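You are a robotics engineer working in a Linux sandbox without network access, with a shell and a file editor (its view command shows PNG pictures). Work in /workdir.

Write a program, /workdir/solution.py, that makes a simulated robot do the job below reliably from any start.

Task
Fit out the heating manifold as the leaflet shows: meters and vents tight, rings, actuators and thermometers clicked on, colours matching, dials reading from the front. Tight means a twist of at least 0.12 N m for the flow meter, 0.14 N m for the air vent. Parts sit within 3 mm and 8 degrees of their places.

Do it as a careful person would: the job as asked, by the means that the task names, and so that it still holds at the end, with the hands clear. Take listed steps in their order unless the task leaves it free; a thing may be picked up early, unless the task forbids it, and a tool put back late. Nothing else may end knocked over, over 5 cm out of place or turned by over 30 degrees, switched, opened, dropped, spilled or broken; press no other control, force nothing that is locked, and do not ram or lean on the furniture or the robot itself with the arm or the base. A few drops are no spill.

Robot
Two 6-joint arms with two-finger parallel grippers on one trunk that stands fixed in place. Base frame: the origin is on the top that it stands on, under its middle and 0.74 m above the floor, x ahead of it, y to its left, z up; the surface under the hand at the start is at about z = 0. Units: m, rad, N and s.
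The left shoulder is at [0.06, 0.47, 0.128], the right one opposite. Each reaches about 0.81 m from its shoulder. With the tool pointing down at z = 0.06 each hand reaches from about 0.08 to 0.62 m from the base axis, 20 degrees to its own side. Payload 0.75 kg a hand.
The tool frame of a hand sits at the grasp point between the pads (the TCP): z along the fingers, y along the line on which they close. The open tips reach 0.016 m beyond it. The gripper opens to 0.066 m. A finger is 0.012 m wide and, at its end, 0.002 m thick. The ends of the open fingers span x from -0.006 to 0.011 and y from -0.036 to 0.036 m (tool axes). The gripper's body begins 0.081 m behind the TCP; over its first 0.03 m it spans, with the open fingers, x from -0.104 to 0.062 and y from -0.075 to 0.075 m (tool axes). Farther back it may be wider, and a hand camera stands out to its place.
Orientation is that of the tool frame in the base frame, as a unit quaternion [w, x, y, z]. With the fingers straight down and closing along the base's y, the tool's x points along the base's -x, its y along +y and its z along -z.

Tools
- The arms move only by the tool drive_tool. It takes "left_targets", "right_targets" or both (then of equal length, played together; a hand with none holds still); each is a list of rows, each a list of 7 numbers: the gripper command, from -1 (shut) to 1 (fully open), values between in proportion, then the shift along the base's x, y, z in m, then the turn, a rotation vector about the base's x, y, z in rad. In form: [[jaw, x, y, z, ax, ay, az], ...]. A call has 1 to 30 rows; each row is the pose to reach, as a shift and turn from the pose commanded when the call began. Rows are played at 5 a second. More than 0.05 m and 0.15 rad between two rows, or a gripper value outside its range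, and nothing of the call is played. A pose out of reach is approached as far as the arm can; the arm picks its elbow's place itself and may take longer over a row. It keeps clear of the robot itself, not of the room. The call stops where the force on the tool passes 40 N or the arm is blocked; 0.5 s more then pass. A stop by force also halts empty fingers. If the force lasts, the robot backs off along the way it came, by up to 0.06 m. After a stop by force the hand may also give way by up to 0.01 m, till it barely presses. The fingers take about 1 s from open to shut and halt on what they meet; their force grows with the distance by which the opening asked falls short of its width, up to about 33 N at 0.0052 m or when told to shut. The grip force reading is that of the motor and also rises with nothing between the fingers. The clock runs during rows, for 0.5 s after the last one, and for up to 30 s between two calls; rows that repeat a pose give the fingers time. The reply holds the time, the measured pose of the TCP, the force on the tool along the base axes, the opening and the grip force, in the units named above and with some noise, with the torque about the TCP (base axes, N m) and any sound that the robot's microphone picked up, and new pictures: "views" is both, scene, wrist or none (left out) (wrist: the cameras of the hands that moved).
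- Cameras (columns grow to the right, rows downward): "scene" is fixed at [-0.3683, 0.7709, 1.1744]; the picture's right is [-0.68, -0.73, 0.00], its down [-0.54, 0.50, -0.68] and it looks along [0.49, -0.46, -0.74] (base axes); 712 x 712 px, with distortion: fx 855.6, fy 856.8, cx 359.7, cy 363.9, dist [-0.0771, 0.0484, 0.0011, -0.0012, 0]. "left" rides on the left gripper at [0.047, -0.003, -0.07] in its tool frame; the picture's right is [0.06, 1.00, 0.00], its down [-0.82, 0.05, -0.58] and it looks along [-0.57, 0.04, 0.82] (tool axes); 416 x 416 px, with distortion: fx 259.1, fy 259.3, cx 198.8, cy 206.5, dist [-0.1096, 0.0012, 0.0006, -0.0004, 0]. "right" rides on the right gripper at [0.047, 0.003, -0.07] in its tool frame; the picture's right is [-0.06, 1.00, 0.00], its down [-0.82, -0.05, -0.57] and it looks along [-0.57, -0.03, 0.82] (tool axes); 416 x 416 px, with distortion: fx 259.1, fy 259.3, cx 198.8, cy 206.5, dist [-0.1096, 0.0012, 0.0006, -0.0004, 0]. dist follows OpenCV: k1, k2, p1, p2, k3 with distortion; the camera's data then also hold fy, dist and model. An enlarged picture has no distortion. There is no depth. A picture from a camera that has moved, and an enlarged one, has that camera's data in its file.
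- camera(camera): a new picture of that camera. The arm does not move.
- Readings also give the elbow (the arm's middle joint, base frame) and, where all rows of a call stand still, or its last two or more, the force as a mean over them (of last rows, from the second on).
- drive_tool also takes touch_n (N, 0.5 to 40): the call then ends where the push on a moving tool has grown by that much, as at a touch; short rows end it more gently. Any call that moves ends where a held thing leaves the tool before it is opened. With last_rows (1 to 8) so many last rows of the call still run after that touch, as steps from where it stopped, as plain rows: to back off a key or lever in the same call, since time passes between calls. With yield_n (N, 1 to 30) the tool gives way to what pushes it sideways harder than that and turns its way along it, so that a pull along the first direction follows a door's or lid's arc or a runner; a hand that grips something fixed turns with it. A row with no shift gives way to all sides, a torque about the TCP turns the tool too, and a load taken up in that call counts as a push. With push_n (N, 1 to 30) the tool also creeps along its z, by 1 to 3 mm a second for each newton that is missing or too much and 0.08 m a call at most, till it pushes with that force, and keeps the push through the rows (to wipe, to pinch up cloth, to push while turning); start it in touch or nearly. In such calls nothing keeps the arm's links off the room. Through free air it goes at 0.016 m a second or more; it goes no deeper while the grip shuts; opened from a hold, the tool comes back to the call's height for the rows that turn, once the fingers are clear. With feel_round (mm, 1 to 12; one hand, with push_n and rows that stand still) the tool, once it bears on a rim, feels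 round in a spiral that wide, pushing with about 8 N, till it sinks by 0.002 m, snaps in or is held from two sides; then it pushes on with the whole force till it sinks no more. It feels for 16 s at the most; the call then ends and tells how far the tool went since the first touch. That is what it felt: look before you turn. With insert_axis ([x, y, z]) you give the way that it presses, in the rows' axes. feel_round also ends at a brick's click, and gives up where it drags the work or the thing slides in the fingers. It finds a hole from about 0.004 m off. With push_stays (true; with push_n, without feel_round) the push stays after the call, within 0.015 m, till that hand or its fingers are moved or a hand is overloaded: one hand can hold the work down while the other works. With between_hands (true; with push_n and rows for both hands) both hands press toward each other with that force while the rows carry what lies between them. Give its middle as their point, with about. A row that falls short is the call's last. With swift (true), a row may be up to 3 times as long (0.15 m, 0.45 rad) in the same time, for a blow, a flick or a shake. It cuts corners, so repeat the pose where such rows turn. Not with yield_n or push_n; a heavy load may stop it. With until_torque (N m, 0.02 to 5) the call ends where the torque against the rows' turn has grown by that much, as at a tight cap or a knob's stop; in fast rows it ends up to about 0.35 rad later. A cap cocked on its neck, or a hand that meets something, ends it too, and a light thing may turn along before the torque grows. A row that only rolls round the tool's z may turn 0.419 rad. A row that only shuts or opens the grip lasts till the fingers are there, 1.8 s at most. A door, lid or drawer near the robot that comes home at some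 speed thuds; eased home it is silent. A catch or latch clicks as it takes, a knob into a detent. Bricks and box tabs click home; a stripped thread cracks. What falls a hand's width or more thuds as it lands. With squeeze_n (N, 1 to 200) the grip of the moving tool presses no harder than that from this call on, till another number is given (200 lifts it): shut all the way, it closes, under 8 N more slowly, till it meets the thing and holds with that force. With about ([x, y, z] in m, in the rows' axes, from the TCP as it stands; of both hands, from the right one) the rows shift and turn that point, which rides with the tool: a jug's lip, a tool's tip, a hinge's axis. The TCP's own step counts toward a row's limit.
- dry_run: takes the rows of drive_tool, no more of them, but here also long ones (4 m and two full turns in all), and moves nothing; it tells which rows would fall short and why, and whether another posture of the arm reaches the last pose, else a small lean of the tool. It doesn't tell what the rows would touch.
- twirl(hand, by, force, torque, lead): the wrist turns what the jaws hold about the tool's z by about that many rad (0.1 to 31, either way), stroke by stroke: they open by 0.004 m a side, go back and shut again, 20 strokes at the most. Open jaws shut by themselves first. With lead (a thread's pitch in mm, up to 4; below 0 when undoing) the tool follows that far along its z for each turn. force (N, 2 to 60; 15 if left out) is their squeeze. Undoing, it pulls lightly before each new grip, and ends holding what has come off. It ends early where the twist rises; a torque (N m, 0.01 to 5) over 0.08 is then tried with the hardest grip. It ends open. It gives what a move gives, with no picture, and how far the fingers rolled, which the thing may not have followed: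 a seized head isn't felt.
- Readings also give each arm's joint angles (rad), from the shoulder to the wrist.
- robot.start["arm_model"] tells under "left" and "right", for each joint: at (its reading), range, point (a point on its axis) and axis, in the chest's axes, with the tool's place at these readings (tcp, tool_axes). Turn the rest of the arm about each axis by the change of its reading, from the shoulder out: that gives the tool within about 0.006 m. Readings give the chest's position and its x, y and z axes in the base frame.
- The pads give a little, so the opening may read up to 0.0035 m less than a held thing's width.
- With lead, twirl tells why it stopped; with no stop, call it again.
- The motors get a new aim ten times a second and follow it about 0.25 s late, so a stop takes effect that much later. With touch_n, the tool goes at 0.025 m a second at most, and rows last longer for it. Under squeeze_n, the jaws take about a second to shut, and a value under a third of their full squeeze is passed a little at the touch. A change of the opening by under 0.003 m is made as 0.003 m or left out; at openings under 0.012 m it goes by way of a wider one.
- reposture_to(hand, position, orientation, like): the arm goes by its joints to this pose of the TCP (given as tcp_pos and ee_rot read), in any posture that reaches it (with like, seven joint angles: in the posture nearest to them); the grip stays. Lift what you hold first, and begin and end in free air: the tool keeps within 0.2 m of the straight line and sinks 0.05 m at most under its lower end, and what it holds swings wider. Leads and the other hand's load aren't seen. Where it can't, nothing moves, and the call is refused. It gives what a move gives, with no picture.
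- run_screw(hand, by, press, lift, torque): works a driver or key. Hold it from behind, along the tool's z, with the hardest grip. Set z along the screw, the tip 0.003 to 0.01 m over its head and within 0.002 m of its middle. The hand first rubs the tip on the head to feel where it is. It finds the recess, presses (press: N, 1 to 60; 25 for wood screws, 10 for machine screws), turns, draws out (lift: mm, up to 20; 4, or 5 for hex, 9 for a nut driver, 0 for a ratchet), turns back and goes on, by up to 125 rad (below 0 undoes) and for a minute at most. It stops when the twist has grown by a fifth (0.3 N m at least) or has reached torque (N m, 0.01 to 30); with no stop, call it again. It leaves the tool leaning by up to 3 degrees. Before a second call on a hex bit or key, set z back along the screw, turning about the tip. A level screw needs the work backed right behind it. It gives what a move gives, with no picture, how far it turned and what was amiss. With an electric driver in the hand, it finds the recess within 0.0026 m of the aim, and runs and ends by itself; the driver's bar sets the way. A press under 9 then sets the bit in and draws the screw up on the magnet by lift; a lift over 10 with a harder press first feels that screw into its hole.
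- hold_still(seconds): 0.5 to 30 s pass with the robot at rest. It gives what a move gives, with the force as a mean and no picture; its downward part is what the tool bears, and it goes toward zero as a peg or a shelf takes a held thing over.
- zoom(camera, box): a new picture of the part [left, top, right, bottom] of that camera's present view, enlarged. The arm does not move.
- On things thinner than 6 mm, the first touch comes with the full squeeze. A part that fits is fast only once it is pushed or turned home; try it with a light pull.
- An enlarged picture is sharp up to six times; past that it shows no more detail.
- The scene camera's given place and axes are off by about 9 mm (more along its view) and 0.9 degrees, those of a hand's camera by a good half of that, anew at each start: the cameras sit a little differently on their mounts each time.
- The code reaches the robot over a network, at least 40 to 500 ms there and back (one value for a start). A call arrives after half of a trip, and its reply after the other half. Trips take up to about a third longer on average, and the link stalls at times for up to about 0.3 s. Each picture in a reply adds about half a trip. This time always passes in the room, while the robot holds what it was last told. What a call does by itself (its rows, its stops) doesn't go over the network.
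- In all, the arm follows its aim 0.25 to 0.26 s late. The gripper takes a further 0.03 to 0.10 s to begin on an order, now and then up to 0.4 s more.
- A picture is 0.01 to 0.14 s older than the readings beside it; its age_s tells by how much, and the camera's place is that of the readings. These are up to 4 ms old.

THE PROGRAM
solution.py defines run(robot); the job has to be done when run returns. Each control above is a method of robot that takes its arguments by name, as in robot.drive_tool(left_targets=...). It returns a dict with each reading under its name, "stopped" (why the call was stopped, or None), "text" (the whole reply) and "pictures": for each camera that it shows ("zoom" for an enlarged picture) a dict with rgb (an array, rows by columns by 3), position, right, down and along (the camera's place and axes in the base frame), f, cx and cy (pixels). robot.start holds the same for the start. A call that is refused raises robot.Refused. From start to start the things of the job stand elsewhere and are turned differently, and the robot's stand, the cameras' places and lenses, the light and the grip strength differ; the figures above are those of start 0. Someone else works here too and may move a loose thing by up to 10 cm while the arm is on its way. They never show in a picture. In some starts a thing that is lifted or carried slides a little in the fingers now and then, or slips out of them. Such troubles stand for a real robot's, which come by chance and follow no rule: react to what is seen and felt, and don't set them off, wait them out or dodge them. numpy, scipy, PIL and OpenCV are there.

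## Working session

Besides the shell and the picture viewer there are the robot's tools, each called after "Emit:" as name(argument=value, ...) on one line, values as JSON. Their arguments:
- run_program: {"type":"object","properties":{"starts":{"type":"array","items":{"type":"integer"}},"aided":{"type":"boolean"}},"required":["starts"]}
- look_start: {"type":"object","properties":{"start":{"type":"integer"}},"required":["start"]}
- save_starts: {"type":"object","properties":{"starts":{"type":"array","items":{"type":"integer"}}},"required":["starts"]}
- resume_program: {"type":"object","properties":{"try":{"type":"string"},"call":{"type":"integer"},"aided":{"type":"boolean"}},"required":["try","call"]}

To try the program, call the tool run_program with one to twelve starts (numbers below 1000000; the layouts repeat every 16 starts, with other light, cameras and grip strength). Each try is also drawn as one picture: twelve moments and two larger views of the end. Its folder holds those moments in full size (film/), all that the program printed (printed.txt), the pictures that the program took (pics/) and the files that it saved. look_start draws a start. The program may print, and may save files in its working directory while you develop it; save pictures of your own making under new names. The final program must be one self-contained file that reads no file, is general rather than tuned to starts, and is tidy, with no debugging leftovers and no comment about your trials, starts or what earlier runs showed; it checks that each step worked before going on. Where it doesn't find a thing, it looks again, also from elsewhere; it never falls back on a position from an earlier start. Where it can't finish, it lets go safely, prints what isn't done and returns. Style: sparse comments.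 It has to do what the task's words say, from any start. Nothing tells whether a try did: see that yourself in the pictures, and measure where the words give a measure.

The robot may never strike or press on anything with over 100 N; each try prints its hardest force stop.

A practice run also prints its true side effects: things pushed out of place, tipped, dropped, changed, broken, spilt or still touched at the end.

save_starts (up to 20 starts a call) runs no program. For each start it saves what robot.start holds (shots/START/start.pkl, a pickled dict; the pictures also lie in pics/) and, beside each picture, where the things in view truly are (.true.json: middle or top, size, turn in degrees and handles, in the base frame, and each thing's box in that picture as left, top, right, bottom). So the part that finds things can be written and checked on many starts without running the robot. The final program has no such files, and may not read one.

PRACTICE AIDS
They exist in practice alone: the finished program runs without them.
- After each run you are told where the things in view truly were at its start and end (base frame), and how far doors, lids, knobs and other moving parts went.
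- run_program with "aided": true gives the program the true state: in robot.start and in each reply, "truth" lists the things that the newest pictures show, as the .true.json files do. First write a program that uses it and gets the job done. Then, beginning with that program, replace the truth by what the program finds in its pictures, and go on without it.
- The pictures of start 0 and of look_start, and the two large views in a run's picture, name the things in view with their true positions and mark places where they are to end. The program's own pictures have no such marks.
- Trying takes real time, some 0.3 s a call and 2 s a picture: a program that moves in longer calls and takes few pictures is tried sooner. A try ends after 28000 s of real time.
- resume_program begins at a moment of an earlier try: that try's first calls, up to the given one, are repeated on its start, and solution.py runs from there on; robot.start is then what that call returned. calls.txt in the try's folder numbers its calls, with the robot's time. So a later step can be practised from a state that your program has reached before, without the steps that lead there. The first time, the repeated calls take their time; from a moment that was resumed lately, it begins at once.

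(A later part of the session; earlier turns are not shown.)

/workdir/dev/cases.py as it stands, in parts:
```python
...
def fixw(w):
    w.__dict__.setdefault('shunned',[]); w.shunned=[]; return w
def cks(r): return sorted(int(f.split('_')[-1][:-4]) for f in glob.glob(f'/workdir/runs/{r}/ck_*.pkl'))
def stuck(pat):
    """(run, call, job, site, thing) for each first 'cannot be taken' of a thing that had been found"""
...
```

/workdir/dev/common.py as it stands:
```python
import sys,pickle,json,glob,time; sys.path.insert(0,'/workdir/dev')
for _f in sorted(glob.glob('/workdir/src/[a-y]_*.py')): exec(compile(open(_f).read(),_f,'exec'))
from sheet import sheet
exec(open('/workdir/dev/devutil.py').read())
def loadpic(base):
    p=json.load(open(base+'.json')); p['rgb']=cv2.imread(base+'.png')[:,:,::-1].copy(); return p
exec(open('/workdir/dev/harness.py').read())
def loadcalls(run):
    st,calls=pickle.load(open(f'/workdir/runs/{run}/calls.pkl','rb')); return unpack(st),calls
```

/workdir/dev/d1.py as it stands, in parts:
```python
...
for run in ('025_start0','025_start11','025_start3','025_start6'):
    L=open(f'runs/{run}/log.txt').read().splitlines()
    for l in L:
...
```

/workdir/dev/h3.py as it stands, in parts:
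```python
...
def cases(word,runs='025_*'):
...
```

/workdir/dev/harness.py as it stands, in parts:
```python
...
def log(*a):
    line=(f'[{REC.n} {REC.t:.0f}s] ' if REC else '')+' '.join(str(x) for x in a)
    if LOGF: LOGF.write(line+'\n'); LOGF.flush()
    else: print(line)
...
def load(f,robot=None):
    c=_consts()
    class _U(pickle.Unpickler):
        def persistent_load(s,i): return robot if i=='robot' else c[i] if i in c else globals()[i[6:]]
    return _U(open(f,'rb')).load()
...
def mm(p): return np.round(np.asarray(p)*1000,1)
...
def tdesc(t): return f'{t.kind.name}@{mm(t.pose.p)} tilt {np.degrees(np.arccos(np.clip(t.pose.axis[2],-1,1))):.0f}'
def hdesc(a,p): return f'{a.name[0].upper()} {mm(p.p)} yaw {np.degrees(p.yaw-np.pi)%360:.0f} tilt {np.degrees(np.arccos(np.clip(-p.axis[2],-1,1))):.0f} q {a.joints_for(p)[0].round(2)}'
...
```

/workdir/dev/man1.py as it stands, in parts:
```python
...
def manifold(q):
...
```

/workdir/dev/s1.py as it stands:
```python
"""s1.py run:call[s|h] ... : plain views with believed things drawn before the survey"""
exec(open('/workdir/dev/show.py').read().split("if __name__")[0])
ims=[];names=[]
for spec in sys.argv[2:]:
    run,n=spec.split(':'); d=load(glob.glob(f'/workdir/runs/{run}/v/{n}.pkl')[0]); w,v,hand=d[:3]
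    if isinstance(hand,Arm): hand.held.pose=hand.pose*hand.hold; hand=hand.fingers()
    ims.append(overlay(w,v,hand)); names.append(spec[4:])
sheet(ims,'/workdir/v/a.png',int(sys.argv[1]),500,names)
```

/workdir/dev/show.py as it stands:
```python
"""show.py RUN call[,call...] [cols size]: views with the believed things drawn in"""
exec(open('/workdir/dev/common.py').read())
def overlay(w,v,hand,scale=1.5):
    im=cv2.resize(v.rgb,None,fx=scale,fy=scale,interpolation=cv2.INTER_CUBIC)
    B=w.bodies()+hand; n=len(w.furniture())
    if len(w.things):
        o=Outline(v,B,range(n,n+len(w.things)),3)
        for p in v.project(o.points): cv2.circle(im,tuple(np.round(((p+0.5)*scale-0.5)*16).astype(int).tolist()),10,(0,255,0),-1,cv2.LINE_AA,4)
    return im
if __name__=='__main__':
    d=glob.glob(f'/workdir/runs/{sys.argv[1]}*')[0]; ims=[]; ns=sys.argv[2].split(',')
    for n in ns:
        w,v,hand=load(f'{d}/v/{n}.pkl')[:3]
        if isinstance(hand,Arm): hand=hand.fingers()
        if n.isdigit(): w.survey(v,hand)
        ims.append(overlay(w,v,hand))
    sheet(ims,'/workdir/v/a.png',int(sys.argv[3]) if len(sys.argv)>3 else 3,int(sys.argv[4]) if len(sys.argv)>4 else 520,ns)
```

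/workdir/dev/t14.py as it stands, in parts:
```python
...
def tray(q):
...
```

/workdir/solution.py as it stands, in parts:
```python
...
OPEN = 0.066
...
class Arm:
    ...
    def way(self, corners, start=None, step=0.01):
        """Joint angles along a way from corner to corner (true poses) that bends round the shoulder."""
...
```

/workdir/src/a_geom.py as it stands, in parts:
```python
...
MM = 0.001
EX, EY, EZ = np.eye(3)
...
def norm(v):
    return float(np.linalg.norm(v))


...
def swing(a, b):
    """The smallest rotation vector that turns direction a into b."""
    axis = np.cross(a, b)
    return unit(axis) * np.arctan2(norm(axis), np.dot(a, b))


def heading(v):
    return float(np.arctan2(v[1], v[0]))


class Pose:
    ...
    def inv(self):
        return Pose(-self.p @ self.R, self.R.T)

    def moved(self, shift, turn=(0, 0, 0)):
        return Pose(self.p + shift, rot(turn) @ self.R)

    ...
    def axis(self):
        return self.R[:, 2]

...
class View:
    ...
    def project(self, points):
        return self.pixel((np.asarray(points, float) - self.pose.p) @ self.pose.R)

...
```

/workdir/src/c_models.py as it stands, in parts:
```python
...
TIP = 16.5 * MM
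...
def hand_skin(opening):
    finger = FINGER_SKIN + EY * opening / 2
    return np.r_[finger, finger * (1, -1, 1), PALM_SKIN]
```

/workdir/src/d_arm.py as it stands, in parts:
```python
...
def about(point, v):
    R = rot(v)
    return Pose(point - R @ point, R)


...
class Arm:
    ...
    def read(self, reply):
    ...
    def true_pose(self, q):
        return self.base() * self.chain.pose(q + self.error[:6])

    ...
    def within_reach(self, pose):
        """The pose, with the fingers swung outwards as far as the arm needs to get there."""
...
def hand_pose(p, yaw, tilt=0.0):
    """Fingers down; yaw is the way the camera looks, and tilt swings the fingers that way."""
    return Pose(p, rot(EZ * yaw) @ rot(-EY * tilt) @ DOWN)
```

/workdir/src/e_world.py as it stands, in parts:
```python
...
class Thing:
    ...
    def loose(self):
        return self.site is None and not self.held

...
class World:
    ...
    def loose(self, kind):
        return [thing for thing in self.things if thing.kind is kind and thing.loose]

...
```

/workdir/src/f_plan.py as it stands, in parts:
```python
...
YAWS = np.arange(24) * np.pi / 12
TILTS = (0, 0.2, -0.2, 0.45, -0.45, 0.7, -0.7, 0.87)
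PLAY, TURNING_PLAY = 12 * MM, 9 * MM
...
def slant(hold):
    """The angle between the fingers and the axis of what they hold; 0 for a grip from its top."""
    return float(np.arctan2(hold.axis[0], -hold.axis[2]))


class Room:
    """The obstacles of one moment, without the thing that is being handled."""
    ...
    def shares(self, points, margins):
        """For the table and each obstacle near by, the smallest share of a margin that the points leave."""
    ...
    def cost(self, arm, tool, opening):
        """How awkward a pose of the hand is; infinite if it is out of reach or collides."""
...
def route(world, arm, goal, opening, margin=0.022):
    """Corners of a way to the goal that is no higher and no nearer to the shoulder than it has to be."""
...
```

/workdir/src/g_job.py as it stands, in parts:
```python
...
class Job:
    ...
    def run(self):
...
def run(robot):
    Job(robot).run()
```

```bash
cd /workdir; grep -E "PRINT|STOPPED|REFUSED|choose" runs/029_start30/log.txt | cut -c1-230 | grep -A4 -E "yellow actuator@" | head -50
```

```text
[1140 1809s] choose yellow actuator@[ 139.3 -318.1   21.2] tilt 90 R [ 173.5 -341.7   29.3] yaw 145 tilt 50 q [ 0.13  0.11  2.52  0.56  1.26 -2.81]
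[1151 1826s] PRINT Trying again after: the hand did not get to the yellow actuator
[1154 1830s] choose yellow actuator@[ 138.6 -318.5   21.2] tilt 90 R [ 175.6 -344.6   26.6] yaw 325 tilt 40 q [ 0.18 -0.01  2.57  0.52  1.16  0.43]
[1165 1849s] PRINT Trying again after: the hand did not get to the yellow actuator
[1168 1853s] choose yellow actuator@[ 138.7 -318.2   20.6] tilt 90 R [ 173.9 -342.9   27.5] yaw 325 tilt 26 q [ 0.35 -0.2   2.63  0.43  1.01  0.66]
[1178 1866s] PRINT Trying again after: the hand did not get to the yellow actuator
[1181 1870s] choose yellow actuator@[ 139.  -318.5   21. ] tilt 90 R [ 171.5 -341.4   29.6] yaw 145 tilt 40 q [ 0.2  -0.04  2.58  0.53  1.16 -2.69]
[1193 1888s] PRINT Trying again after: the hand did not get to the yellow actuator
[1196 1892s] choose yellow actuator@[ 138.9 -318.8   21.3] tilt 90 R [ 172.9 -342.8   29.4] yaw 145 tilt 50 q [ 0.12  0.1   2.53  0.57  1.26 -2.81]
[1207 1906s] PRINT Trying again after: the hand did not get to the yellow actuator
[1210 1910s] choose yellow actuator@[ 138.5 -318.5   21.1] tilt 90 R [ 175.6 -344.5   26.5] yaw 325 tilt 40 q [ 0.18 -0.01  2.57  0.53  1.16  0.43]
[1221 1928s] PRINT Trying again after: the hand did not get to the yellow actuator
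[1224 1933s] choose yellow actuator@[ 138.7 -318.4   20.7] tilt 90 R [ 173.9 -343.1   27.5] yaw 325 tilt 26 q [ 0.34 -0.21  2.63  0.43  1.01  0.66]
[1234 1945s] PRINT Trying again after: the hand did not get to the yellow actuator
[1237 1950s] choose yellow actuator@[ 139.  -318.3   20.9] tilt 90 R [ 171.5 -341.1   29.6] yaw 145 tilt 40 q [ 0.2  -0.04  2.58  0.53  1.16 -2.69]
[1248 1968s] PRINT Trying again after: the hand did not get to the yellow actuator
[1251 1973s] choose yellow actuator@[ 138.9 -318.7   21.4] tilt 90 R [ 173.  -342.6   29.4] yaw 145 tilt 50 q [ 0.12  0.1   2.53  0.57  1.26 -2.81]
[1262 1986s] PRINT Trying again after: the hand did not get to the yellow actuator
[1265 1990s] choose yellow actuator@[ 138.4 -318.5   21.3] tilt 90 R [ 175.4 -344.5   26.7] yaw 325 tilt 40 q [ 0.18 -0.02  2.57  0.53  1.16  0.43]
[1277 2010s] PRINT Trying again after: the hand did not get to the yellow actuator
[1280 2014s] choose yellow actuator@[ 139.  -318.2   20.6] tilt 90 R [ 174.2 -342.9   27.5] yaw 325 tilt 26 q [ 0.35 -0.2   2.63  0.43  1.01  0.66]
[1290 2027s] PRINT Trying again after: the hand did not get to the yellow actuator
[1293 2032s] choose yellow actuator@[ 139.  -318.3   21. ] tilt 90 R [ 171.6 -341.1   29.6] yaw 145 tilt 40 q [ 0.2  -0.04  2.58  0.53  1.16 -2.69]
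[1305 2051s] PRINT Trying again after: the hand did not get to the yellow actuator
[1308 2055s] choose green actuator@[ 381.5 -254.6   -0. ] tilt 0 R [ 383.3 -256.3   44.5] yaw 315 tilt 0 q [0.56 0.23 1.91 0.   0.98 1.33]
[1318 2076s] PRINT Trying again after: test drop
[1324 2083s] choose green actuator@[ 227.7 -388.4   -0.2] tilt 0 R [ 230.1 -387.8   44.3] yaw 15 tilt 0 q [ 0.4  -0.37  2.61  0.    0.89  0.12]
--
[1640 2565s] choose yellow actuator@[ 139.  -318.8   21.1] tilt 90 R [ 173.  -342.7   29.2] yaw 145 tilt 50 q [ 0.12  0.11  2.53  0.57  1.26 -2.81]
[1653 2589s] PRINT Trying again after: the hand did not get to the yellow actuator
[1656 2594s] choose yellow actuator@[ 138.4 -318.6   21.2] tilt 90 R [ 175.5 -344.7   26.6] yaw 325 tilt 40 q [ 0.18 -0.01  2.57  0.52  1.16  0.43]
[1667 2612s] PRINT Trying again after: the hand did not get to the yellow actuator
[1670 2616s] choose yellow actuator@[ 138.9 -318.4   20.9] tilt 90 R [ 174.1 -343.1   27.7] yaw 325 tilt 26 q [ 0.34 -0.2   2.63  0.43  1.01  0.66]
[1680 2629s] PRINT Trying again after: the hand did not get to the yellow actuator
[1683 2633s] choose yellow actuator@[ 139.2 -318.3   20.9] tilt 90 R [ 171.8 -341.1   29.5] yaw 145 tilt 40 q [ 0.2  -0.03  2.58  0.53  1.16 -2.69]
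[1695 2652s] PRINT Trying again after: the hand did not get to the yellow actuator
[1698 2656s] choose yellow actuator@[ 139.  -318.8   21.4] tilt 90 R [ 173.  -342.8   29.5] yaw 145 tilt 50 q [ 0.12  0.1   2.53  0.57  1.26 -2.81]
[1709 2670s] PRINT Trying again after: the hand did not get to the yellow actuator
[1712 2674s] choose yellow actuator@[ 138.7 -318.5   21. ] tilt 90 R [ 175.7 -344.6   26.4] yaw 325 tilt 40 q [ 0.18 -0.01  2.57  0.53  1.16  0.43]
[1724 2693s] PRINT Trying again after: the hand did not get to the yellow actuator
[1727 2697s] choose yellow actuator@[ 138.8 -318.3   20.8] tilt 90 R [ 174.1 -343.    27.6] yaw 325 tilt 26 q [ 0.34 -0.2   2.63  0.43  1.01  0.66]
[1738 2710s] PRINT Trying again after: the hand did not get to the yellow actuator
[1741 2715s] choose yellow actuator@[ 139.1 -318.3   20.6] tilt 90 R [ 171.6 -341.2   29.2] yaw 145 tilt 40 q [ 0.2  -0.03  2.58  0.53  1.16 -2.69]
[1753 2734s] PRINT Trying again after: the hand did not get to the yellow actuator
[1756 2738s] choose yellow actuator@[ 138.8 -318.7   21.1] tilt 90 R [ 172.7 -342.7   29.2] yaw 145 tilt 50 q [ 0.12  0.1   2.53  0.57  1.26 -2.81]
[1767 2752s] PRINT Trying again after: the hand did not get to the yellow actuator
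[1770 2756s] choose yellow actuator@[ 138.6 -318.6   21.2] tilt 90 R [ 175.6 -344.7   26.7] yaw 325 tilt 40 q [ 0.18 -0.01  2.57  0.52  1.16  0.43]
[1781 2775s] PRINT Trying again after: the hand did not get to the yellow actuator
[1784 2779s] choose yellow actuator@[ 138.8 -318.3   20.8] tilt 90 R [ 174.  -343.    27.6] yaw 325 tilt 26 q [ 0.34 -0.2   2.63  0.43  1.01  0.66]
[1794 2793s] PRINT Trying again after: the hand did not get to the yellow actuator
```

```bash
cd /workdir; export OMP_NUM_THREADS=1 OPENBLAS_NUM_THREADS=1; cat > dev/m2.py <<'E'
exec(open('/workdir/dev/cases.py').read())
C=load('/tmp/stuck.pkl')
def fam(thing,rolls=(0,),grip=None,depth=None,tilts=TILTS):
    kind,pose=thing.kind,thing.pose
    g=kind.grip+5*MM if grip is None else grip
    for yaw,tilt in itertools.product(YAWS,tilts):
        tool=hand_pose(pose(EZ*g),yaw,tilt); across=tool.R[:,1]
        if abs(across@pose.axis)<0.135:
            tool=tool.moved(0,swing(across,across-(across@pose.axis)*pose.axis))
            angle=abs(slant(tool.inv()*pose))
            tool.p-=tool.R@(2.5*MM,0,TIP-(depth if depth else (5+3*np.sin(angle))*MM))
            for r in rolls:
                if r and abs(pose.axis[2])>0.9: continue
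                yield about(pose.p,pose.axis*r)*tool
def lengthwise(thing):
    kind,pose=thing.kind,thing.pose
    if abs(pose.axis[2])>0.3: return
    for s,tilt in itertools.product((1,-1),TILTS):
        tool=hand_pose(thing.middle,heading(pose.axis)+s*np.pi/2,tilt); tool.p-=tool.R@(2.5*MM,0,TIP-3*MM); yield tool
ALT={'flow meter':(45*MM,14*MM),'air vent':(45*MM,28*MM)}
for i,(r,n,job,si,ti) in enumerate(C):
    w=job.world; t=w.things[ti]; room=Room(w,t); k=t.kind
    def cnt(G,op): 
        c=[min(room.cost(a,g,op) for a in job.arms) for g in G]; c=[x for x in c if x<np.inf]
        return f'{len(c)}/{min(c):.0f}' if c else '-'
    R=(0,.25,-.25,.5,-.5)
    out=dict(roll=cnt(fam(t,R),k.width+PLAY),shallow=cnt(fam(t,R,depth=3*MM),k.width+PLAY),narrow=cnt(fam(t,R,depth=3*MM),k.width+6*MM),
      length=cnt(lengthwise(t),min(k.height+PLAY,OPEN)) if k.height<0.06 else 'x')
    if k.name in ALT: out['alt']=cnt(fam(t,R,grip=ALT[k.name][0],depth=3*MM),ALT[k.name][1]+8*MM)
    loc=w.manifold.inv()(t.middle)
    print(i,r[9:],n,k.name,'tilt %.0f'%np.degrees(np.arccos(t.pose.axis[2])),mm(loc).round(),'foot %.0f'%(1000*min(norm((t.middle-a.shoulder)[:2]) for a in job.arms)),out)
E
python dev/m2.py
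```

```text
0 18 958 lock collar tilt 90 [-26. 205.  16.] foot 339 {'roll': '-', 'shallow': '-', 'narrow': '-', 'length': '-'}
1 18 1138 adapter ring tilt 87 [-166.  507.   17.] foot 100 {'roll': '-', 'shallow': '-', 'narrow': '-', 'length': '-'}
2 19 1282 adapter ring tilt 90 [-134. -417.   18.] foot 101 {'roll': '-', 'shallow': '-', 'narrow': '-', 'length': '-'}
3 19 1391 adapter ring tilt 90 [-218. -587.   18.] foot 101 {'roll': '-', 'shallow': '-', 'narrow': '-', 'length': '-'}
4 19 2951 orange actuator tilt 90 [-248.  331.   21.] foot 133 {'roll': '7/5', 'shallow': '20/4', 'narrow': '23/4', 'length': '3/3'}
5 19 3025 red thermometer tilt 180 [ 48. 223.  17.] foot 342 {'roll': '-', 'shallow': '2/4', 'narrow': '2/5', 'length': '-'}
6 20 2182 adapter ring tilt 90 [-209.  599.   18.] foot 103 {'roll': '-', 'shallow': '-', 'narrow': '-', 'length': '-'}
7 22 428 flow meter tilt 94 [117. -78.  11.] foot 462 {'roll': '-', 'shallow': '-', 'narrow': '-', 'length': 'x', 'alt': '-'}
8 22 616 air vent tilt 90 [ 60. 201.  18.] foot 270 {'roll': '-', 'shallow': '-', 'narrow': '-', 'length': '6/0', 'alt': '1/7'}
9 23 1478 adapter ring tilt 0 [  37. -130.   10.] foot 421 {'roll': '-', 'shallow': '-', 'narrow': '-', 'length': '-'}
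10 23 2017 air vent tilt 90 [-253.  373.   14.] foot 131 {'roll': '-', 'shallow': '10/5', 'narrow': '14/5', 'length': '4/3', 'alt': '14/5'}
11 25 583 flow meter tilt 94 [148. 260.  12.] foot 474 {'roll': '-', 'shallow': '-', 'narrow': '-', 'length': 'x', 'alt': '-'}
12 25 1163 adapter ring tilt 90 [-216. -339.   18.] foot 103 {'roll': '-', 'shallow': '-', 'narrow': '-', 'length': '-'}
13 25 1266 adapter ring tilt 90 [-176.  446.   18.] foot 101 {'roll': '-', 'shallow': '-', 'narrow': '-', 'length': '-'}
14 25 2989 red thermometer tilt 180 [ 56. 221.  17.] foot 424 {'roll': '-', 'shallow': '3/5', 'narrow': '-', 'length': '-'}
15 26 1489 adapter ring tilt 90 [-158. -517.   18.] foot 102 {'roll': '-', 'shallow': '-', 'narrow': '-', 'length': '-'}
16 26 1956 orange actuator tilt 49 [  6. -60.  68.] foot 495 {'roll': '-', 'shallow': '3/5', 'narrow': '3/3', 'length': '-'}
17 27 517 flow meter tilt 94 [ 83. 288.  12.] foot 377 {'roll': '-', 'shallow': '-', 'narrow': '-', 'length': 'x', 'alt': '16/0'}
18 27 1044 adapter ring tilt 90 [-176. -425.   18.] foot 103 {'roll': '-', 'shallow': '-', 'narrow': '-', 'length': '-'}
19 28 960 lock collar tilt 0 [87. 64.  5.] foot 557 {'roll': '-', 'shallow': '-', 'narrow': '-', 'length': '-'}
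20 28 1253 adapter ring tilt 90 [-175.  446.   18.] foot 97 {'roll': '-', 'shallow': '-', 'narrow': '-', 'length': '-'}
21 28 1266 adapter ring tilt 81 [58. 63. 75.] foot 541 {'roll': '-', 'shallow': '-', 'narrow': '-', 'length': '-'}
22 28 1349 adapter ring tilt 0 [-281.  -21.    5.] foot 418 {'roll': '-', 'shallow': '1/5', 'narrow': '1/5', 'length': '-'}
23 30 463 flow meter tilt 0 [112. 347.  50.] foot 400 {'roll': '-', 'shallow': '-', 'narrow': '-', 'length': 'x', 'alt': '160/0'}
24 30 631 flow meter tilt 0 [118. 324.  50.] foot 415 {'roll': '-', 'shallow': '-', 'narrow': '-', 'length': 'x', 'alt': '165/0'}
25 30 1569 flow meter tilt 94 [88. 87. 16.] foot 539 {'roll': '-', 'shallow': '-', 'narrow': '-', 'length': 'x', 'alt': '-'}
26 31 431 flow meter tilt 94 [-33. 289.  40.] foot 247 {'roll': '-', 'shallow': '5/2', 'narrow': '11/2', 'length': 'x', 'alt': '33/0'}
27 31 1329 adapter ring tilt 90 [-24. -84.  22.] foot 509 {'roll': '-', 'shallow': '-', 'narrow': '-', 'length': '-'}
28 31 1446 adapter ring tilt 90 [-70.  19.  22.] foot 426 {'roll': '-', 'shallow': '3/4', 'narrow': '3/3', 'length': '-'}
29 31 1581 adapter ring tilt 90 [-269.  -76.   18.] foot 461 {'roll': '-', 'shallow': '-', 'narrow': '-', 'length': '-'}
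30 31 1591 adapter ring tilt 81 [-22.  50.  77.] foot 422 {'roll': '-', 'shallow': '-', 'narrow': '-', 'length': '5/3'}
31 31 1793 adapter ring tilt 90 [-208.  314.   18.] foot 100 {'roll': '-', 'shallow': '-', 'narrow': '-', 'length': '-'}
32 31 2001 adapter ring tilt 90 [-161.  356.   18.] foot 102 {'roll': '-', 'shallow': '-', 'narrow': '-', 'length': '-'}
33 31 2258 adapter ring tilt 0 [-12. -72.   9.] foot 526 {'roll': '-', 'shallow': '-', 'narrow': '-', 'length': '-'}
```

```bash
cd /workdir; for r in 19 23 31 25 18 20 22 26 27 28; do echo "== $r $(grep -c 'no free way' runs/029_start$r/log.txt)"; n=$(grep -m1 -n 'no free way' runs/029_start$r/log.txt | cut -d: -f1); [ -n "$n" ] && sed -n "$((n-7)),$((n+4))p" runs/029_start$r/log.txt | grep -v -E "settle|sight" | cut -c1-190; done
```

```text
== 19 18
[1451 2189s] search [('adapter ring', 1)]
[1484 2251s]    found adapter ring@[234.8   5.7  75.6] tilt 90 view 1484 range 0.19
[1484 2251s]    found adapter ring@[ 187.  -123.3    3.3] tilt 0 view 1484 range 0.28
[1484 2251s] searched, missing []
[1484 2251s] choose adapter ring@[ 187.  -123.3    3.3] tilt 0 R [ 184.9 -123.9   24.9] yaw 15 tilt 26 q [ 1.46  0.21  2.12 -0.66  0.78  1.71]
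[1484 2251s] PRINT Trying again after: no free way
[1484 2251s] MISHAP w 66.1 R [185.1   2.8 174.8] yaw 179 tilt 12 q [ 1.41  0.49  1.06 -0.23  1.59 -1.66]
[1485 2255s]    bear 0 miss [-0.2  1.3  0.1] F [0.4 2.5 0.5] 
[1487 2257s] -- fetch
[1487 2257s] choose adapter ring@[ 187.  -123.3    3.3] tilt 0 R [ 184.9 -122.7   24.9] yaw 345 tilt 26 q [ 1.47  0.33  1.93 -0.55  1.06  2.1 ]
== 23 37
[1241 1481s]    found air vent@[131.6  11.1  13.8] tilt 90 view 1241 range 0.30
[1241 1481s] searched, missing []
[1241 1481s] choose air vent@[131.6  11.1  13.8] tilt 90 R [103.6  -2.   21.7] yaw 25 tilt 11 q [1.43 0.67 1.26 0.22 1.33 0.92]
[1248 1500s]    shut 26.6
[1249 1502s] -- deliver
[1249 1502s] PRINT Trying again after: no free way
[1249 1502s] MISHAP w 26.6 R [102.6  -2.9  41.5] yaw 21 tilt 12 q [1.43 0.64 1.25 0.22 1.36 0.99]
[1250 1503s]    bear 0 miss [ 0.  -0.1  1.2] F [ 0.3  3.1 -3.1] origin z 33.8
[1252 1506s] -- deliver
[1252 1506s] PRINT Trying again after: no free way
== 31 181
[2337 4379s]    found adapter ring@[241.8  90.7  21.6] tilt 90 view 2337 range 0.25
[2337 4379s] searched, missing []
[2337 4379s] choose adapter ring@[241.8  90.7  21.6] tilt 90 R [222.1  85.7  27. ] yaw 194 tilt 40 q [ 1.48  0.77  1.24 -0.81  1.06 -1.58]
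[2345 4406s]    shut 33.6
[2346 4407s] -- deliver
[2346 4407s] PRINT Trying again after: no free way
[2346 4407s] MISHAP w 33.6 R [222.1  85.5  36.4] yaw 194 tilt 40 q [ 1.48  0.75  1.24 -0.81  1.06 -1.59]
[2347 4409s]    bear 0 miss [-0.4  0.5  1.7] F [-1.4 -8.5 -0.3] origin z 33.5
[2349 4412s] -- deliver
[2349 4412s] PRINT Trying again after: no free way
== 25 0
== 18 15
[2913 5176s]    found yellow actuator@[ -15.1 -137.3   21.2] tilt 90 view 2913 range 0.23
[2913 5176s] searched, missing []
[2913 5176s] choose yellow actuator@[ -15.1 -137.3   21.2] tilt 90 R [ -55.5 -127.5   29.3] yaw 346 tilt 50 q [ 2.18  0.56  1.69 -0.57  1.61  2.62]
[2920 5190s]    shut 40.8
[2921 5191s] -- deliver
[2921 5191s] PRINT Trying again after: no free way
[2921 5191s] MISHAP w 40.8 R [ -56.2 -128.2   38.7] yaw 346 tilt 50 q [ 2.18  0.54  1.69 -0.56  1.63  2.61]
[2922 5194s]    bear 0 miss [0.3 0.2 0.8] F [-2.   1.2 -3.4] origin z 31.1
[2924 5196s] -- deliver
[2924 5196s] PRINT Trying again after: no free way
== 20 1
[1554 2350s] searched, missing [('lock collar', 1)]
[1554 2350s] choose lock collar@[ 37.  316.4  -0.8] tilt 0 L [ 37.  313.9  18.7] yaw 270 tilt 0 q [ 1.56 -0.34  2.71 -0.04  0.79 -0.03]
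[1554 2350s] PRINT Trying again after: no free way
[1554 2350s] MISHAP w 66.1 L [156.1  -4.5 174.5] yaw 233 tilt 11 q [ 1.4   0.65  0.81 -0.19  1.84 -0.89]
[1555 2352s]    bear 0 miss [-0.6 -1.1  1. ] F [ 1.5 -6.1  3.2] 
[1557 2354s] -- fetch
[1557 2354s] search [('lock collar', 1)]
== 22 2
[996 1448s]    bear 0 miss [-0.  -0.1 -0. ] F [ 0.  -0.4 -3.7] origin z 61.5
[1000 1450s]    site True 62.7 147/0.90 TRUE[ 0.  -0.1 -1. ] tilt 0 z 0.068
[1000 1450s] -- fasten
[1000 1450s] done adapter ring for purple
[1000 1450s] ===== yellow actuator on its valve real 1623
[1000 1450s] -- fetch
[1000 1450s] choose yellow actuator@[ 108.5 -179.3    0.1] tilt 0 L [ 107.3 -174.8   44.6] yaw 105 tilt 11 q [ 1.52  1.04  0.5  -0.02  1.42 -2.9 ]
[1000 1450s] PRINT Trying again after: no free way
[1000 1450s] MISHAP w 46.7 L [240.9 115.4 104.4] yaw 16 tilt 11 q [ 1.21  0.11  1.88 -0.19  1.16  1.61]
[1001 1454s]    bear 0 miss [ 0.3 -1.2  0.3] F [ 0.2 -1.5 -1.7] 
[1003 1457s] -- fetch
[1003 1457s] choose yellow actuator@[ 108.5 -179.3    0.1] tilt 0 L [ 107.3 -174.8   44.6] yaw 105 tilt 11 q [ 1.52  1.04  0.5  -0.02  1.42 -2.9 ]
== 26 2
[2579 4159s] PRINT Trying again after: no free way
[2579 4159s] MISHAP w 65.9 L [150.5 274.  178.7] yaw 181 tilt 11 q [ 1.52 -0.53  2.24 -0.17  1.4  -1.6 ]
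[2580 4161s]    bear 0 miss [ 1.  -0.3  0.1] F [ 1.1 -5.5  2.6] 
[2587 4175s] searched, missing [('orange actuator', 1)]
== 27 0
== 28 0
```

```bash
cd /workdir; dev/lg 029_start26 480 560 "settle|sight|bear|^.*--" 175 | head -24; echo; dev/lg 029_start26 1505 1570 "settle|sight|bear|^.*--" 175 | head -20; echo; dev/lg 029_start20 2250 2310 "settle|sight|bear|^.*--" 175 | head -18
```

```text
[481 636s]    shut 23.2
[483 641s] DROP flow meter@[486.4 538.4 112.1] tilt 120 14 33
[485 643s]    shut 0.0
[485 643s] PRINT Trying again after: test drop
[485 643s] MISHAP w 0.0 L [487.2 558.  111.2] yaw 89 tilt 10 q [-0.22  0.3   1.57  0.03  1.42  1.3 ]
[486 644s]    lose flow meter@[487.8 539.8 112.9] tilt 120
[488 647s] search [('flow meter', 1)]
[492 654s]    found adapter ring@[517.7 654.3  17.6] tilt 90 view 492 range 0.23
[527 730s]    found adapter ring@[ 202.8 -500.3   17.6] tilt 90 view 527 range 0.27

[1508 2153s]    shut 33.5
[1510 2155s] DROP adapter ring@[ 340.  -290.2   97.7] tilt 90 4 19
[1512 2158s]    shut 0.0
[1512 2158s] PRINT Trying again after: test drop
[1512 2158s] MISHAP w 0.0 R [ 344.4 -296.5  108.7] yaw 122 tilt 11 q [ 0.44 -0.11  2.13  0.29  1.16 -1.7 ]
[1513 2159s]    lose adapter ring@[ 340.7 -288.9  103.2] tilt 89
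[1515 2161s] search [('adapter ring', 1)]
[1517 2166s]    found adapter ring@[ 315.3 -281.    17.6] tilt 90 view 1517 range 0.25
[1517 2166s] searched, missing []
[1517 2166s] choose adapter ring@[ 315.3 -281.    17.6] tilt 90 R [ 317.4 -275.9   26.1] yaw 248 tilt 0 q [0.68 0.02 2.29 0.09 0.84 2.72]
[1524 2178s]    shut 33.2
[1529 2186s]    hold ['170/0.35', '189/0.39'] change [0. 0. 0. 0. 0. 0.] slant 89.9 w 33.2 TRUE[-2.8  7.  -2.7] tilt 90 z 0.033
[1529 2186s]    set down [ 320.  -280.    17.6] R [ 316.9 -283.1   24.9] yaw 45 tilt 0 q [ 0.66  0.    2.31  0.08  0.83 -0.05]
[1536 2194s] choose adapter ring@[ 318.7 -277.3   17.7] tilt 90 R [ 313.7 -282.5   26.6] yaw 46 tilt 11 q [ 0.66 -0.11  2.46  0.12  0.6  -0.1 ]
[1541 2202s]    shut 33.8
[1544 2205s]    hold ['251/0.49', '258/0.53'] change [-0.3  0.1  0.4  0.  -0.   0. ] slant 78.5 w 33.8 TRUE[-4.   5.8 -3. ] tilt 90 z 0.034
[1544 2205s]    set down [ 340.  -240.    17.6] R [ 335.2 -245.    26.8] yaw 45 tilt 12 q [ 0.71  0.01  2.32  0.09  0.62 -0.  ]
[1552 2214s] choose adapter ring@[ 341.8 -243.2   18. ] tilt 90 R [ 336.8 -248.4   26.9] yaw 46 tilt 11 q [ 0.7   0.01  2.32  0.11  0.62 -0.05]
[1558 2221s]    shut 33.2
[1561 2225s]    hold ['267/0.54', '265/0.55'] change [-0.2  0.1  0.6  0.  -0.   0. ] slant 78.3 w 33.2 TRUE[-3.4  5.6 -2.1] tilt 90 z 0.034

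[2253 3751s]    shut 40.6
[2255 3754s] DROP green actuator@[ 359.6 -267.7   90.9] tilt 0 4 17
[2256 3754s] HEARD thud
[2257 3756s]    shut 0.0
[2257 3756s] PRINT Trying again after: test drop
[2257 3756s] MISHAP w 0.0 R [ 362.2 -265.8  138.9] yaw 30 tilt 0 q [ 0.55  0.08  1.77 -0.02  1.27  0.05]
[2258 3757s]    lose green actuator@[ 360.9 -266.8   97.6] tilt 1
[2260 3759s] search [('green actuator', 1)]
[2263 3762s]    found green actuator@[ 365.  -281.6   21.1] tilt 90 view 2263 range 0.27
[2263 3762s] searched, missing []
[2263 3762s] choose green actuator@[ 365.  -281.6   21.1] tilt 90 R [ 357.  -253.9   29. ] yaw 286 tilt 11 q [0.49 0.23 1.99 0.23 0.89 1.63]
[2271 3776s]    shut 40.9
[2276 3783s]    hold ['427/0.90', '436/0.92'] change [-0.2  0.1 -0.6  0.   0.  -0. ] slant 101.3 w 40.9 TRUE[ 4.6 -4.8  6.1] tilt 90 z 0.04
[2276 3783s]    set down [ 340. -300.   21.] R [ 314.8 -314.6   29.4] yaw 30 tilt 11 q [ 0.5   0.18  2.06 -0.02  1.09  0.01]
[2284 3792s] choose green actuator@[ 338.7 -298.9   21. ] tilt 90 R [ 312.2 -313.9   29.5] yaw 30 tilt 0 q [ 0.51  0.06  2.22 -0.02  0.86  0.01]
[2290 3800s]    shut 40.3
[2294 3804s]    hold ['487/0.96', '492/0.97'] change [ 0.2 -0.1  0.5 -0.   0.   0. ] slant 90.3 w 40.3 TRUE[ 4.9 -4.9  5.7] tilt 90 z 0.039
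[2294 3804s]    set down [ 340. -300.   21.] R [ 312.8 -315.6   28.3] yaw 31 tilt 0 q [ 0.5   0.07  2.21 -0.02  0.86 -0.01]
```

```bash
cd /workdir; grep -h -E "site True" runs/029_*/log.txt runs/027_*/log.txt | grep -E "tilt (1[0-9][0-9]|[1-9][0-9]) " | cut -c1-140 | head -20; echo; grep -E "STOPPED" runs/029_*/log.txt | cut -c6-200 | head -20; dev/lg 029_start30 380 470 "settle|sight|bear|^.*--" 165 | head -40
```

```text
[1180 1615s]    site True 62.9 140/0.90 TRUE[ 1.1 -3.4  1.2] tilt 180 z 0.068
[925 1284s]    site True 84.4 103/0.93 TRUE[ 1.3  0.4 -3. ] tilt 180 z 0.09
[1088 1501s]    site True 83.4 57/0.98 TRUE[ 0.4  1.2 -2. ] tilt 180 z 0.09
[2103 3519s]    site True 84.1 106/0.86 TRUE[-6.   0.7 -2.6] tilt 180 z 0.09
[1580 1966s]    site True 62.8 120/0.82 TRUE[-4.5  2.8 -1. ] tilt 180 z 0.068
[1056 1352s]    site True 83.1 73/0.80 TRUE[-1.1 -0.7 -0.1] tilt 180 z 0.09
[1343 1802s]    site True 62.3 126/1.00 TRUE[-0.2 -0.  -0.5] tilt 180 z 0.068
[1307 1824s]    site True 84.4 100/0.90 TRUE[ 2.1 -3.2 -1.4] tilt 180 z 0.09
[1430 2494s]    site True 62.3 116/0.71 TRUE[ 1.2 -1.4  1.8] tilt 180 z 0.068

029_start23/log.txt:[101 205s] STOPPED: stopped in row 18 (left hand): the held thing left the tool; the commanded pose is now the measured one
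029_start25/log.txt:[1440 1938s] STOPPED: stopped in row 2 (right hand): the held thing left the tool; the commanded pose is now the measured one
029_start25/log.txt:[2872 4768s] STOPPED: stopped in row 4 (left hand): the force on the tool passed its limit at 47 N (the readings are from after the stop); the commanded pose is now the measur
029_start28/log.txt:[1394 2437s] STOPPED: stopped in row 21 (right hand): the force on the tool passed its limit at 42 N (the readings are from after the stop); the commanded pose is now the meas
029_start30/log.txt:[1402 2211s] STOPPED: stopped in row 6 (right hand): the held thing left the tool; the commanded pose is now the measured one
029_start31/log.txt:[1060 1576s] STOPPED: stopped in row 4 (right hand): the force on the tool passed its limit at 40 N (the readings are from after the stop); the commanded pose is now the measu
[394 633s]    twists 10 11 7 12 11 9 10 10 11 8 4 13 7 z 94.4
[398 637s]    site True 63.8 177/0.85 TRUE[0.7 0.4 0. ] tilt 0 z 0.096
[400 641s]    shut 23.2
[416 657s]    twists 8 12 12 12 7 9 8 9 12 10 7 9 9 z 95.9
[419 661s]    site True 62.5 184/0.96 TRUE[0.6 1.3 0.3] tilt 0 z 0.095
[423 667s]    shut 23.5
[439 683s]    twists 14 10 8 9 7 13 10 9 10 8 8 10 9 z 94.6
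[442 687s]    site True 61.1 169/0.92 TRUE[ 0.7  0.3 -0.1] tilt 0 z 0.093
[444 690s]    shut 23.5
[461 707s]    twists 8 9 13 (11) (9) (10) (10) (6) (12) (21) (27) (30) (32) (44) z 91.9
[463 709s]    site True 60.2 141/1.00 TRUE[ 0.9  1.1 -0. ] tilt 0 z 0.092
[463 709s] done flow meter for green
[463 709s] ===== flow meter for yellow real 800
[463 709s]    lose flow meter@[426.9 321.7  18.1] tilt 0
[463 709s] PRINT Trying again after: no flow meter can be taken
[463 709s] MISHAP w 34.2 R [356.4   2.9 156.7] yaw 44 tilt 0 q [1.01 0.78 0.61 0.   1.74 0.22]
[466 714s] search [('flow meter', 1)]
[469 724s]    dial None
[469 724s]    found flow meter@[426.9 322.3  18. ] tilt 0 view 469 range 0.24
[469 724s] searched, missing []
[469 724s]    lose flow meter@[426.9 322.3  18. ] tilt 0
[469 724s] PRINT Trying again after: no flow meter can be taken
[469 724s] MISHAP w 66.1 L [373.1 233.4 173.8] yaw 65 tilt 11 q [0.54 0.11 1.63 0.26 1.39 1.64]
```

```bash
cd /workdir; export OMP_NUM_THREADS=1 OPENBLAS_NUM_THREADS=1; grep -E "site True" runs/029_*/log.txt | grep "tilt 180" | cut -c6-60; grep -E "thermometer|DROP" runs/029_start30/log.txt | head -14 | cut -c1-150; python - <<'E'
exec(open('/workdir/dev/cases.py').read())
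C=load('/tmp/stuck.pkl'); r,n,job,si,ti=C[23]
w=job.world
for t in w.things:
    if t.loose and t.pose.p[1]>0.2: print(tdesc(t),mm(w.tray.inv()(t.pose.p)),round(t.range,2))
E
python dev/s1.py 3 029_start30:469
```

```text
029_start18/log.txt:[1180 1615s]    site True 62.9 140/
029_start19/log.txt:[925 1284s]    site True 84.4 103/0
029_start19/log.txt:[1088 1501s]    site True 83.4 57/0
029_start20/log.txt:[2103 3519s]    site True 84.1 106/
029_start23/log.txt:[1580 1966s]    site True 62.8 120/
029_start25/log.txt:[1056 1352s]    site True 83.1 73/0
029_start25/log.txt:[1343 1802s]    site True 62.3 126/
029_start26/log.txt:[1307 1824s]    site True 84.4 100/
029_start28/log.txt:[1430 2494s]    site True 62.3 116/
[42 80s]    found blue thermometer@[417.6 255.7   7. ] tilt 0 view 26 range 0.41
[42 80s] search [('flow meter', 3), ('air vent', 2), ('lock collar', 2), ('yellow actuator', 1), ('orange actuator', 1), ('purple actuator', 1), ('red
[48 97s]    found red thermometer@[422.5 308.4   7. ] tilt 0 view 48 range 0.34
[222 394s] DROP flow meter@[423.  308.  112.1] tilt 1 6 30
[906 1418s] DROP lock collar@[168.5 193.5  83.4] tilt 0 13 22
[961 1515s] DROP lock collar@[104.4 354.9  27.7] tilt 0 2 30
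[1016 1614s] DROP lock collar@[252.6 445.4  23.7] tilt 0 2 23
[1316 2072s] DROP green actuator@[ 250.6 -225.2  112.6] tilt 0 10 21
[1349 2127s] DROP orange actuator@[ 324.7 -460.1   30.9] tilt 90 2 29
[1398 2205s] DROP purple actuator@[ 418.9 -368.2   16.2] tilt 0 2 22
[1475 2338s] ===== red thermometer on the supply bar real 2380
[1475 2338s] choose red thermometer@[421.8 308.    6.6] tilt 0 L [422.5 305.6  47.1] yaw 285 tilt 0 q [ 0.42  0.29  1.82  0.06  1.05 -0.9 ]
[1484 2359s] DROP red thermometer@[363.2 128.  110.7] tilt 0 8 11
[1487 2363s]    lose red thermometer@[365.4 126.5 114.1] tilt 0
lock collar@[137.6 203.9  -0.7] tilt 0 [-304.9 -154.2   -0.7] 0.26
lock collar@[253.  443.3  -0.8] tilt 0 [-210.7   94.3   -0.8] 0.25
lock collar@[105.9 355.9  -0.7] tilt 0 [-349.7   -5.6   -0.7] 0.31
blue thermometer@[417.2 255.1   7.3] tilt 0 [-30.8 -79.    7.3] 0.17
red thermometer@[422.1 308.7   6.8] tilt 0 [-30.6 -25.1   6.8] 0.16
air vent@[427.  360.9  18.1] tilt 0 [-30.2  27.3  18.1] 0.16
air vent@[431.9 413.8  18.1] tilt 0 [-30.   80.4  18.1] 0.2
flow meter@[426.9 321.7  18.1] tilt 0 [-26.9 -11.7  18.1] 0.24
```

```bash
cd /workdir; export OMP_NUM_THREADS=1 OPENBLAS_NUM_THREADS=1; python - <<'E'
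exec(open('/workdir/dev/cases.py').read())
def crop(run,n):
    w,v,hand,i=load(f'runs/{run}/v/{n}s.pkl'); s=w.sites[i]; u=np.round(v.project(s.pose.p+EZ*0.006)).astype(int)
    im=np.pad(v.rgb,((80,80),(80,80),(0,0)))[u[1]+10:u[1]+150,u[0]+10:u[0]+150]
    im=cv2.resize(im,(420,420),interpolation=cv2.INTER_CUBIC); cv2.putText(im,f'{run[9:]} {n}',(3,14),0,0.5,(255,255,255)); return im
import subprocess
def ups(run,z):
    L=[l for l in open(f'runs/{run}/log.txt') if 'site True' in l and f'tilt 0 z {z}' in l.strip()+' ' and l.strip().endswith(z)]
    return int(L[0][1:].split()[0])
a=[crop('029_start25',1343),crop('029_start25',ups('029_start25','0.068')),crop('029_start28',1430),crop('029_start28',ups('029_start28','0.068'))]
b=[crop('029_start19',925),crop('029_start19',ups('029_start19','0.09')),crop('029_start26',1307),crop('029_start26',ups('029_start26','0.09'))]
cv2.imwrite('v/a.png',np.vstack([np.hstack(a),np.hstack(b)])[:,:,::-1])
E
```

```text
(no output)
```

View /workdir/v/a.png

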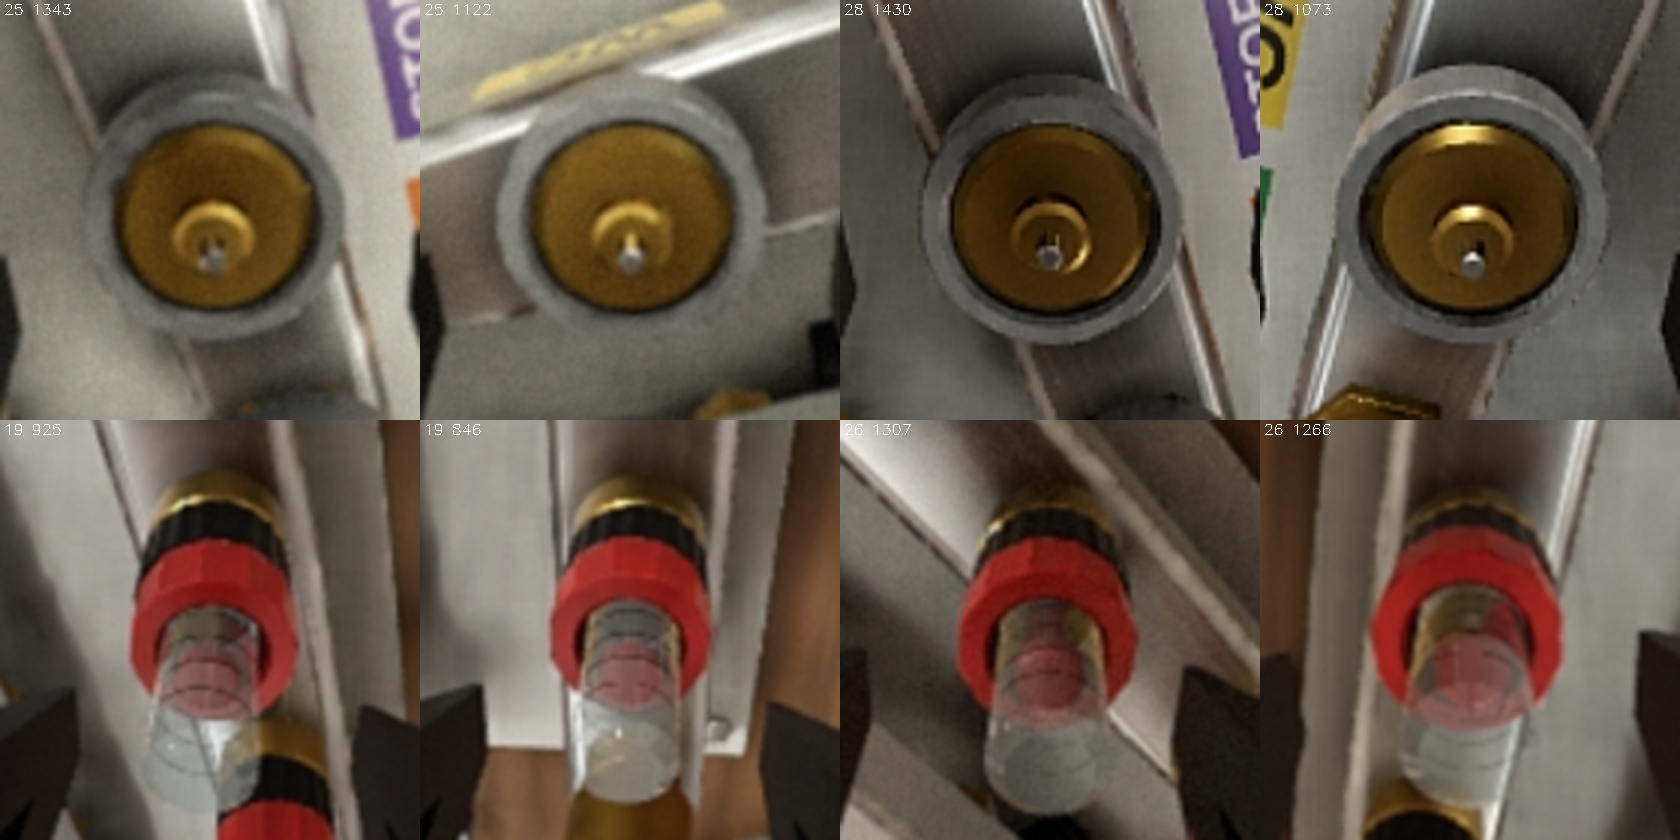

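```bash
cd /workdir; export OMP_NUM_THREADS=1 OPENBLAS_NUM_THREADS=1; cp -r src old/src_029; cat > dev/m3.py <<'E'
exec(open('/workdir/dev/cases.py').read())
class Got(Exception): pass
def grab(self,arm,goal,opening=None): raise Got(arm,goal,max(arm.width,opening or 0))
Job.travel=grab
out=[]
for r,n in (('19',1487),('23',1249),('31',2346),('18',2921),('20',1554),('22',1000)):
    r='029_start'+r; c=min(c for c in cks(r) if c>=n); job=load(f'runs/{r}/ck_{c}.pkl'); w=fixw(job.world); w.letdowns=[]
    site=next(s for s in w.sites if not s.done and (job.active.held is None or s.kind is job.active.held.kind) and (job.active.held or w.loose(s.kind)))
    Job.search=lambda *a: None
    try: (job.deliver if job.active.held else job.fetch)(site)
    except Got as e:
        arm,goal,op=e.args; room=Room(w,arm.held); o=hand_skin(op)
        if arm.held: o=np.r_[o,arm.hold(arm.held.kind.corners)]
        print(r,c,site.name,hdesc(arm,arm.pose),'->',hdesc(arm,goal),'trunk',mm(w.robot[0][1].p))
        for p in (arm.pose,goal): print('   ',[round(float(room.shares(arm.within_reach(p.moved(EZ*h))(o),0.022).min()),2) for h in (0,0.05,0.1,0.15,0.2)])
        t=time.time()
        try:
            cs=route(w,arm,goal,op); way=arm.way(cs); print('    route',[mm(c.p).round() for c in cs],'min',round(min(room.shares(arm.true_pose(q)(o),0.022).min() for q in way),2),round(time.time()-t,1))
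        except Mishap as e: print('    ',e)
    except Mishap as e: print(r,e)
E
python dev/m3.py
```

```text
029_start19 1487 adapter ring for purple R [185.1   5.7 180.3] yaw 179 tilt 11 q [ 1.41  0.5   1.04 -0.22  1.6  -1.67] -> R [ 184.8 -123.3   49.9] yaw 0 tilt 26 q [ 1.47  0.21  2.   -0.58  0.99  1.86] trunk [  3.6 -11.    0. ]
    [1.0, 1.0, 1.0, 0.84, 0.5]
    [0.49, 0.77, 1.0, 1.0, 1.0]
     no free way
029_start23 1249 air vent on the return bar R [102.6  -2.9  41.5] yaw 21 tilt 12 q [1.43 0.64 1.25 0.22 1.36 0.99] -> R [ 131.8 -270.6   38.7] yaw 75 tilt 11 q [ 1.3  -0.05  2.34  0.04  1.07 -0.03] trunk [ 14.3 -26.1  -0. ]
    [0.47, 0.47, 0.65, 0.65, 0.65]
    [0.73, 1.0, 1.0, 1.0, 1.0]
     no free way
029_start31 2346 adapter ring for orange R [222.1  85.5  36.4] yaw 194 tilt 40 q [ 1.48  0.75  1.24 -0.81  1.06 -1.59] -> R [125.  -58.8  38.2] yaw 285 tilt 40 q [1.21 0.16 2.27 1.27 0.42 1.32] trunk [-8.9  2.7  0. ]
    [0.05, 0.32, 1.0, 1.0, 1.0]
    [0.73, 1.0, 1.0, 1.0, 1.0]
     no free way
029_start18 2921 yellow actuator on its valve R [ -56.2 -128.2   38.7] yaw 346 tilt 50 q [ 2.18  0.54  1.69 -0.56  1.63  2.61] -> R [120.  -11.7  58.3] yaw 90 tilt 40 q [ 1.45  0.96  0.73 -0.13  2.15 -0.13] trunk [-16.6  15.8   0. ]
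    [0.42, 1.0, 1.0, 1.0, 1.0]
    [0.73, 1.0, 1.0, 1.0, 1.0]
     no free way
029_start20 1557 flow meter for yellow L [155.5  -5.1 180.2] yaw 233 tilt 11 q [ 1.4   0.65  0.78 -0.19  1.85 -0.89] -> L [384.4 575.5  56.2] yaw 13 tilt 0 q [-0.24  0.18  1.95 -0.03  1.03 -0.05] trunk [-23.3   8.9   0. ]
    [1.0, 1.0, 1.0, 0.43, -0.21]
    [1.0, 1.0, 1.0, 1.0, 1.0]
    route [array([156.,  -5., 180.]), array([156.,  -5., 180.]), array([384., 576.,  97.]), array([384., 576.,  97.]), array([384., 576.,  56.])] min 1.0 0.1
029_start22 no flow meter can be taken
```

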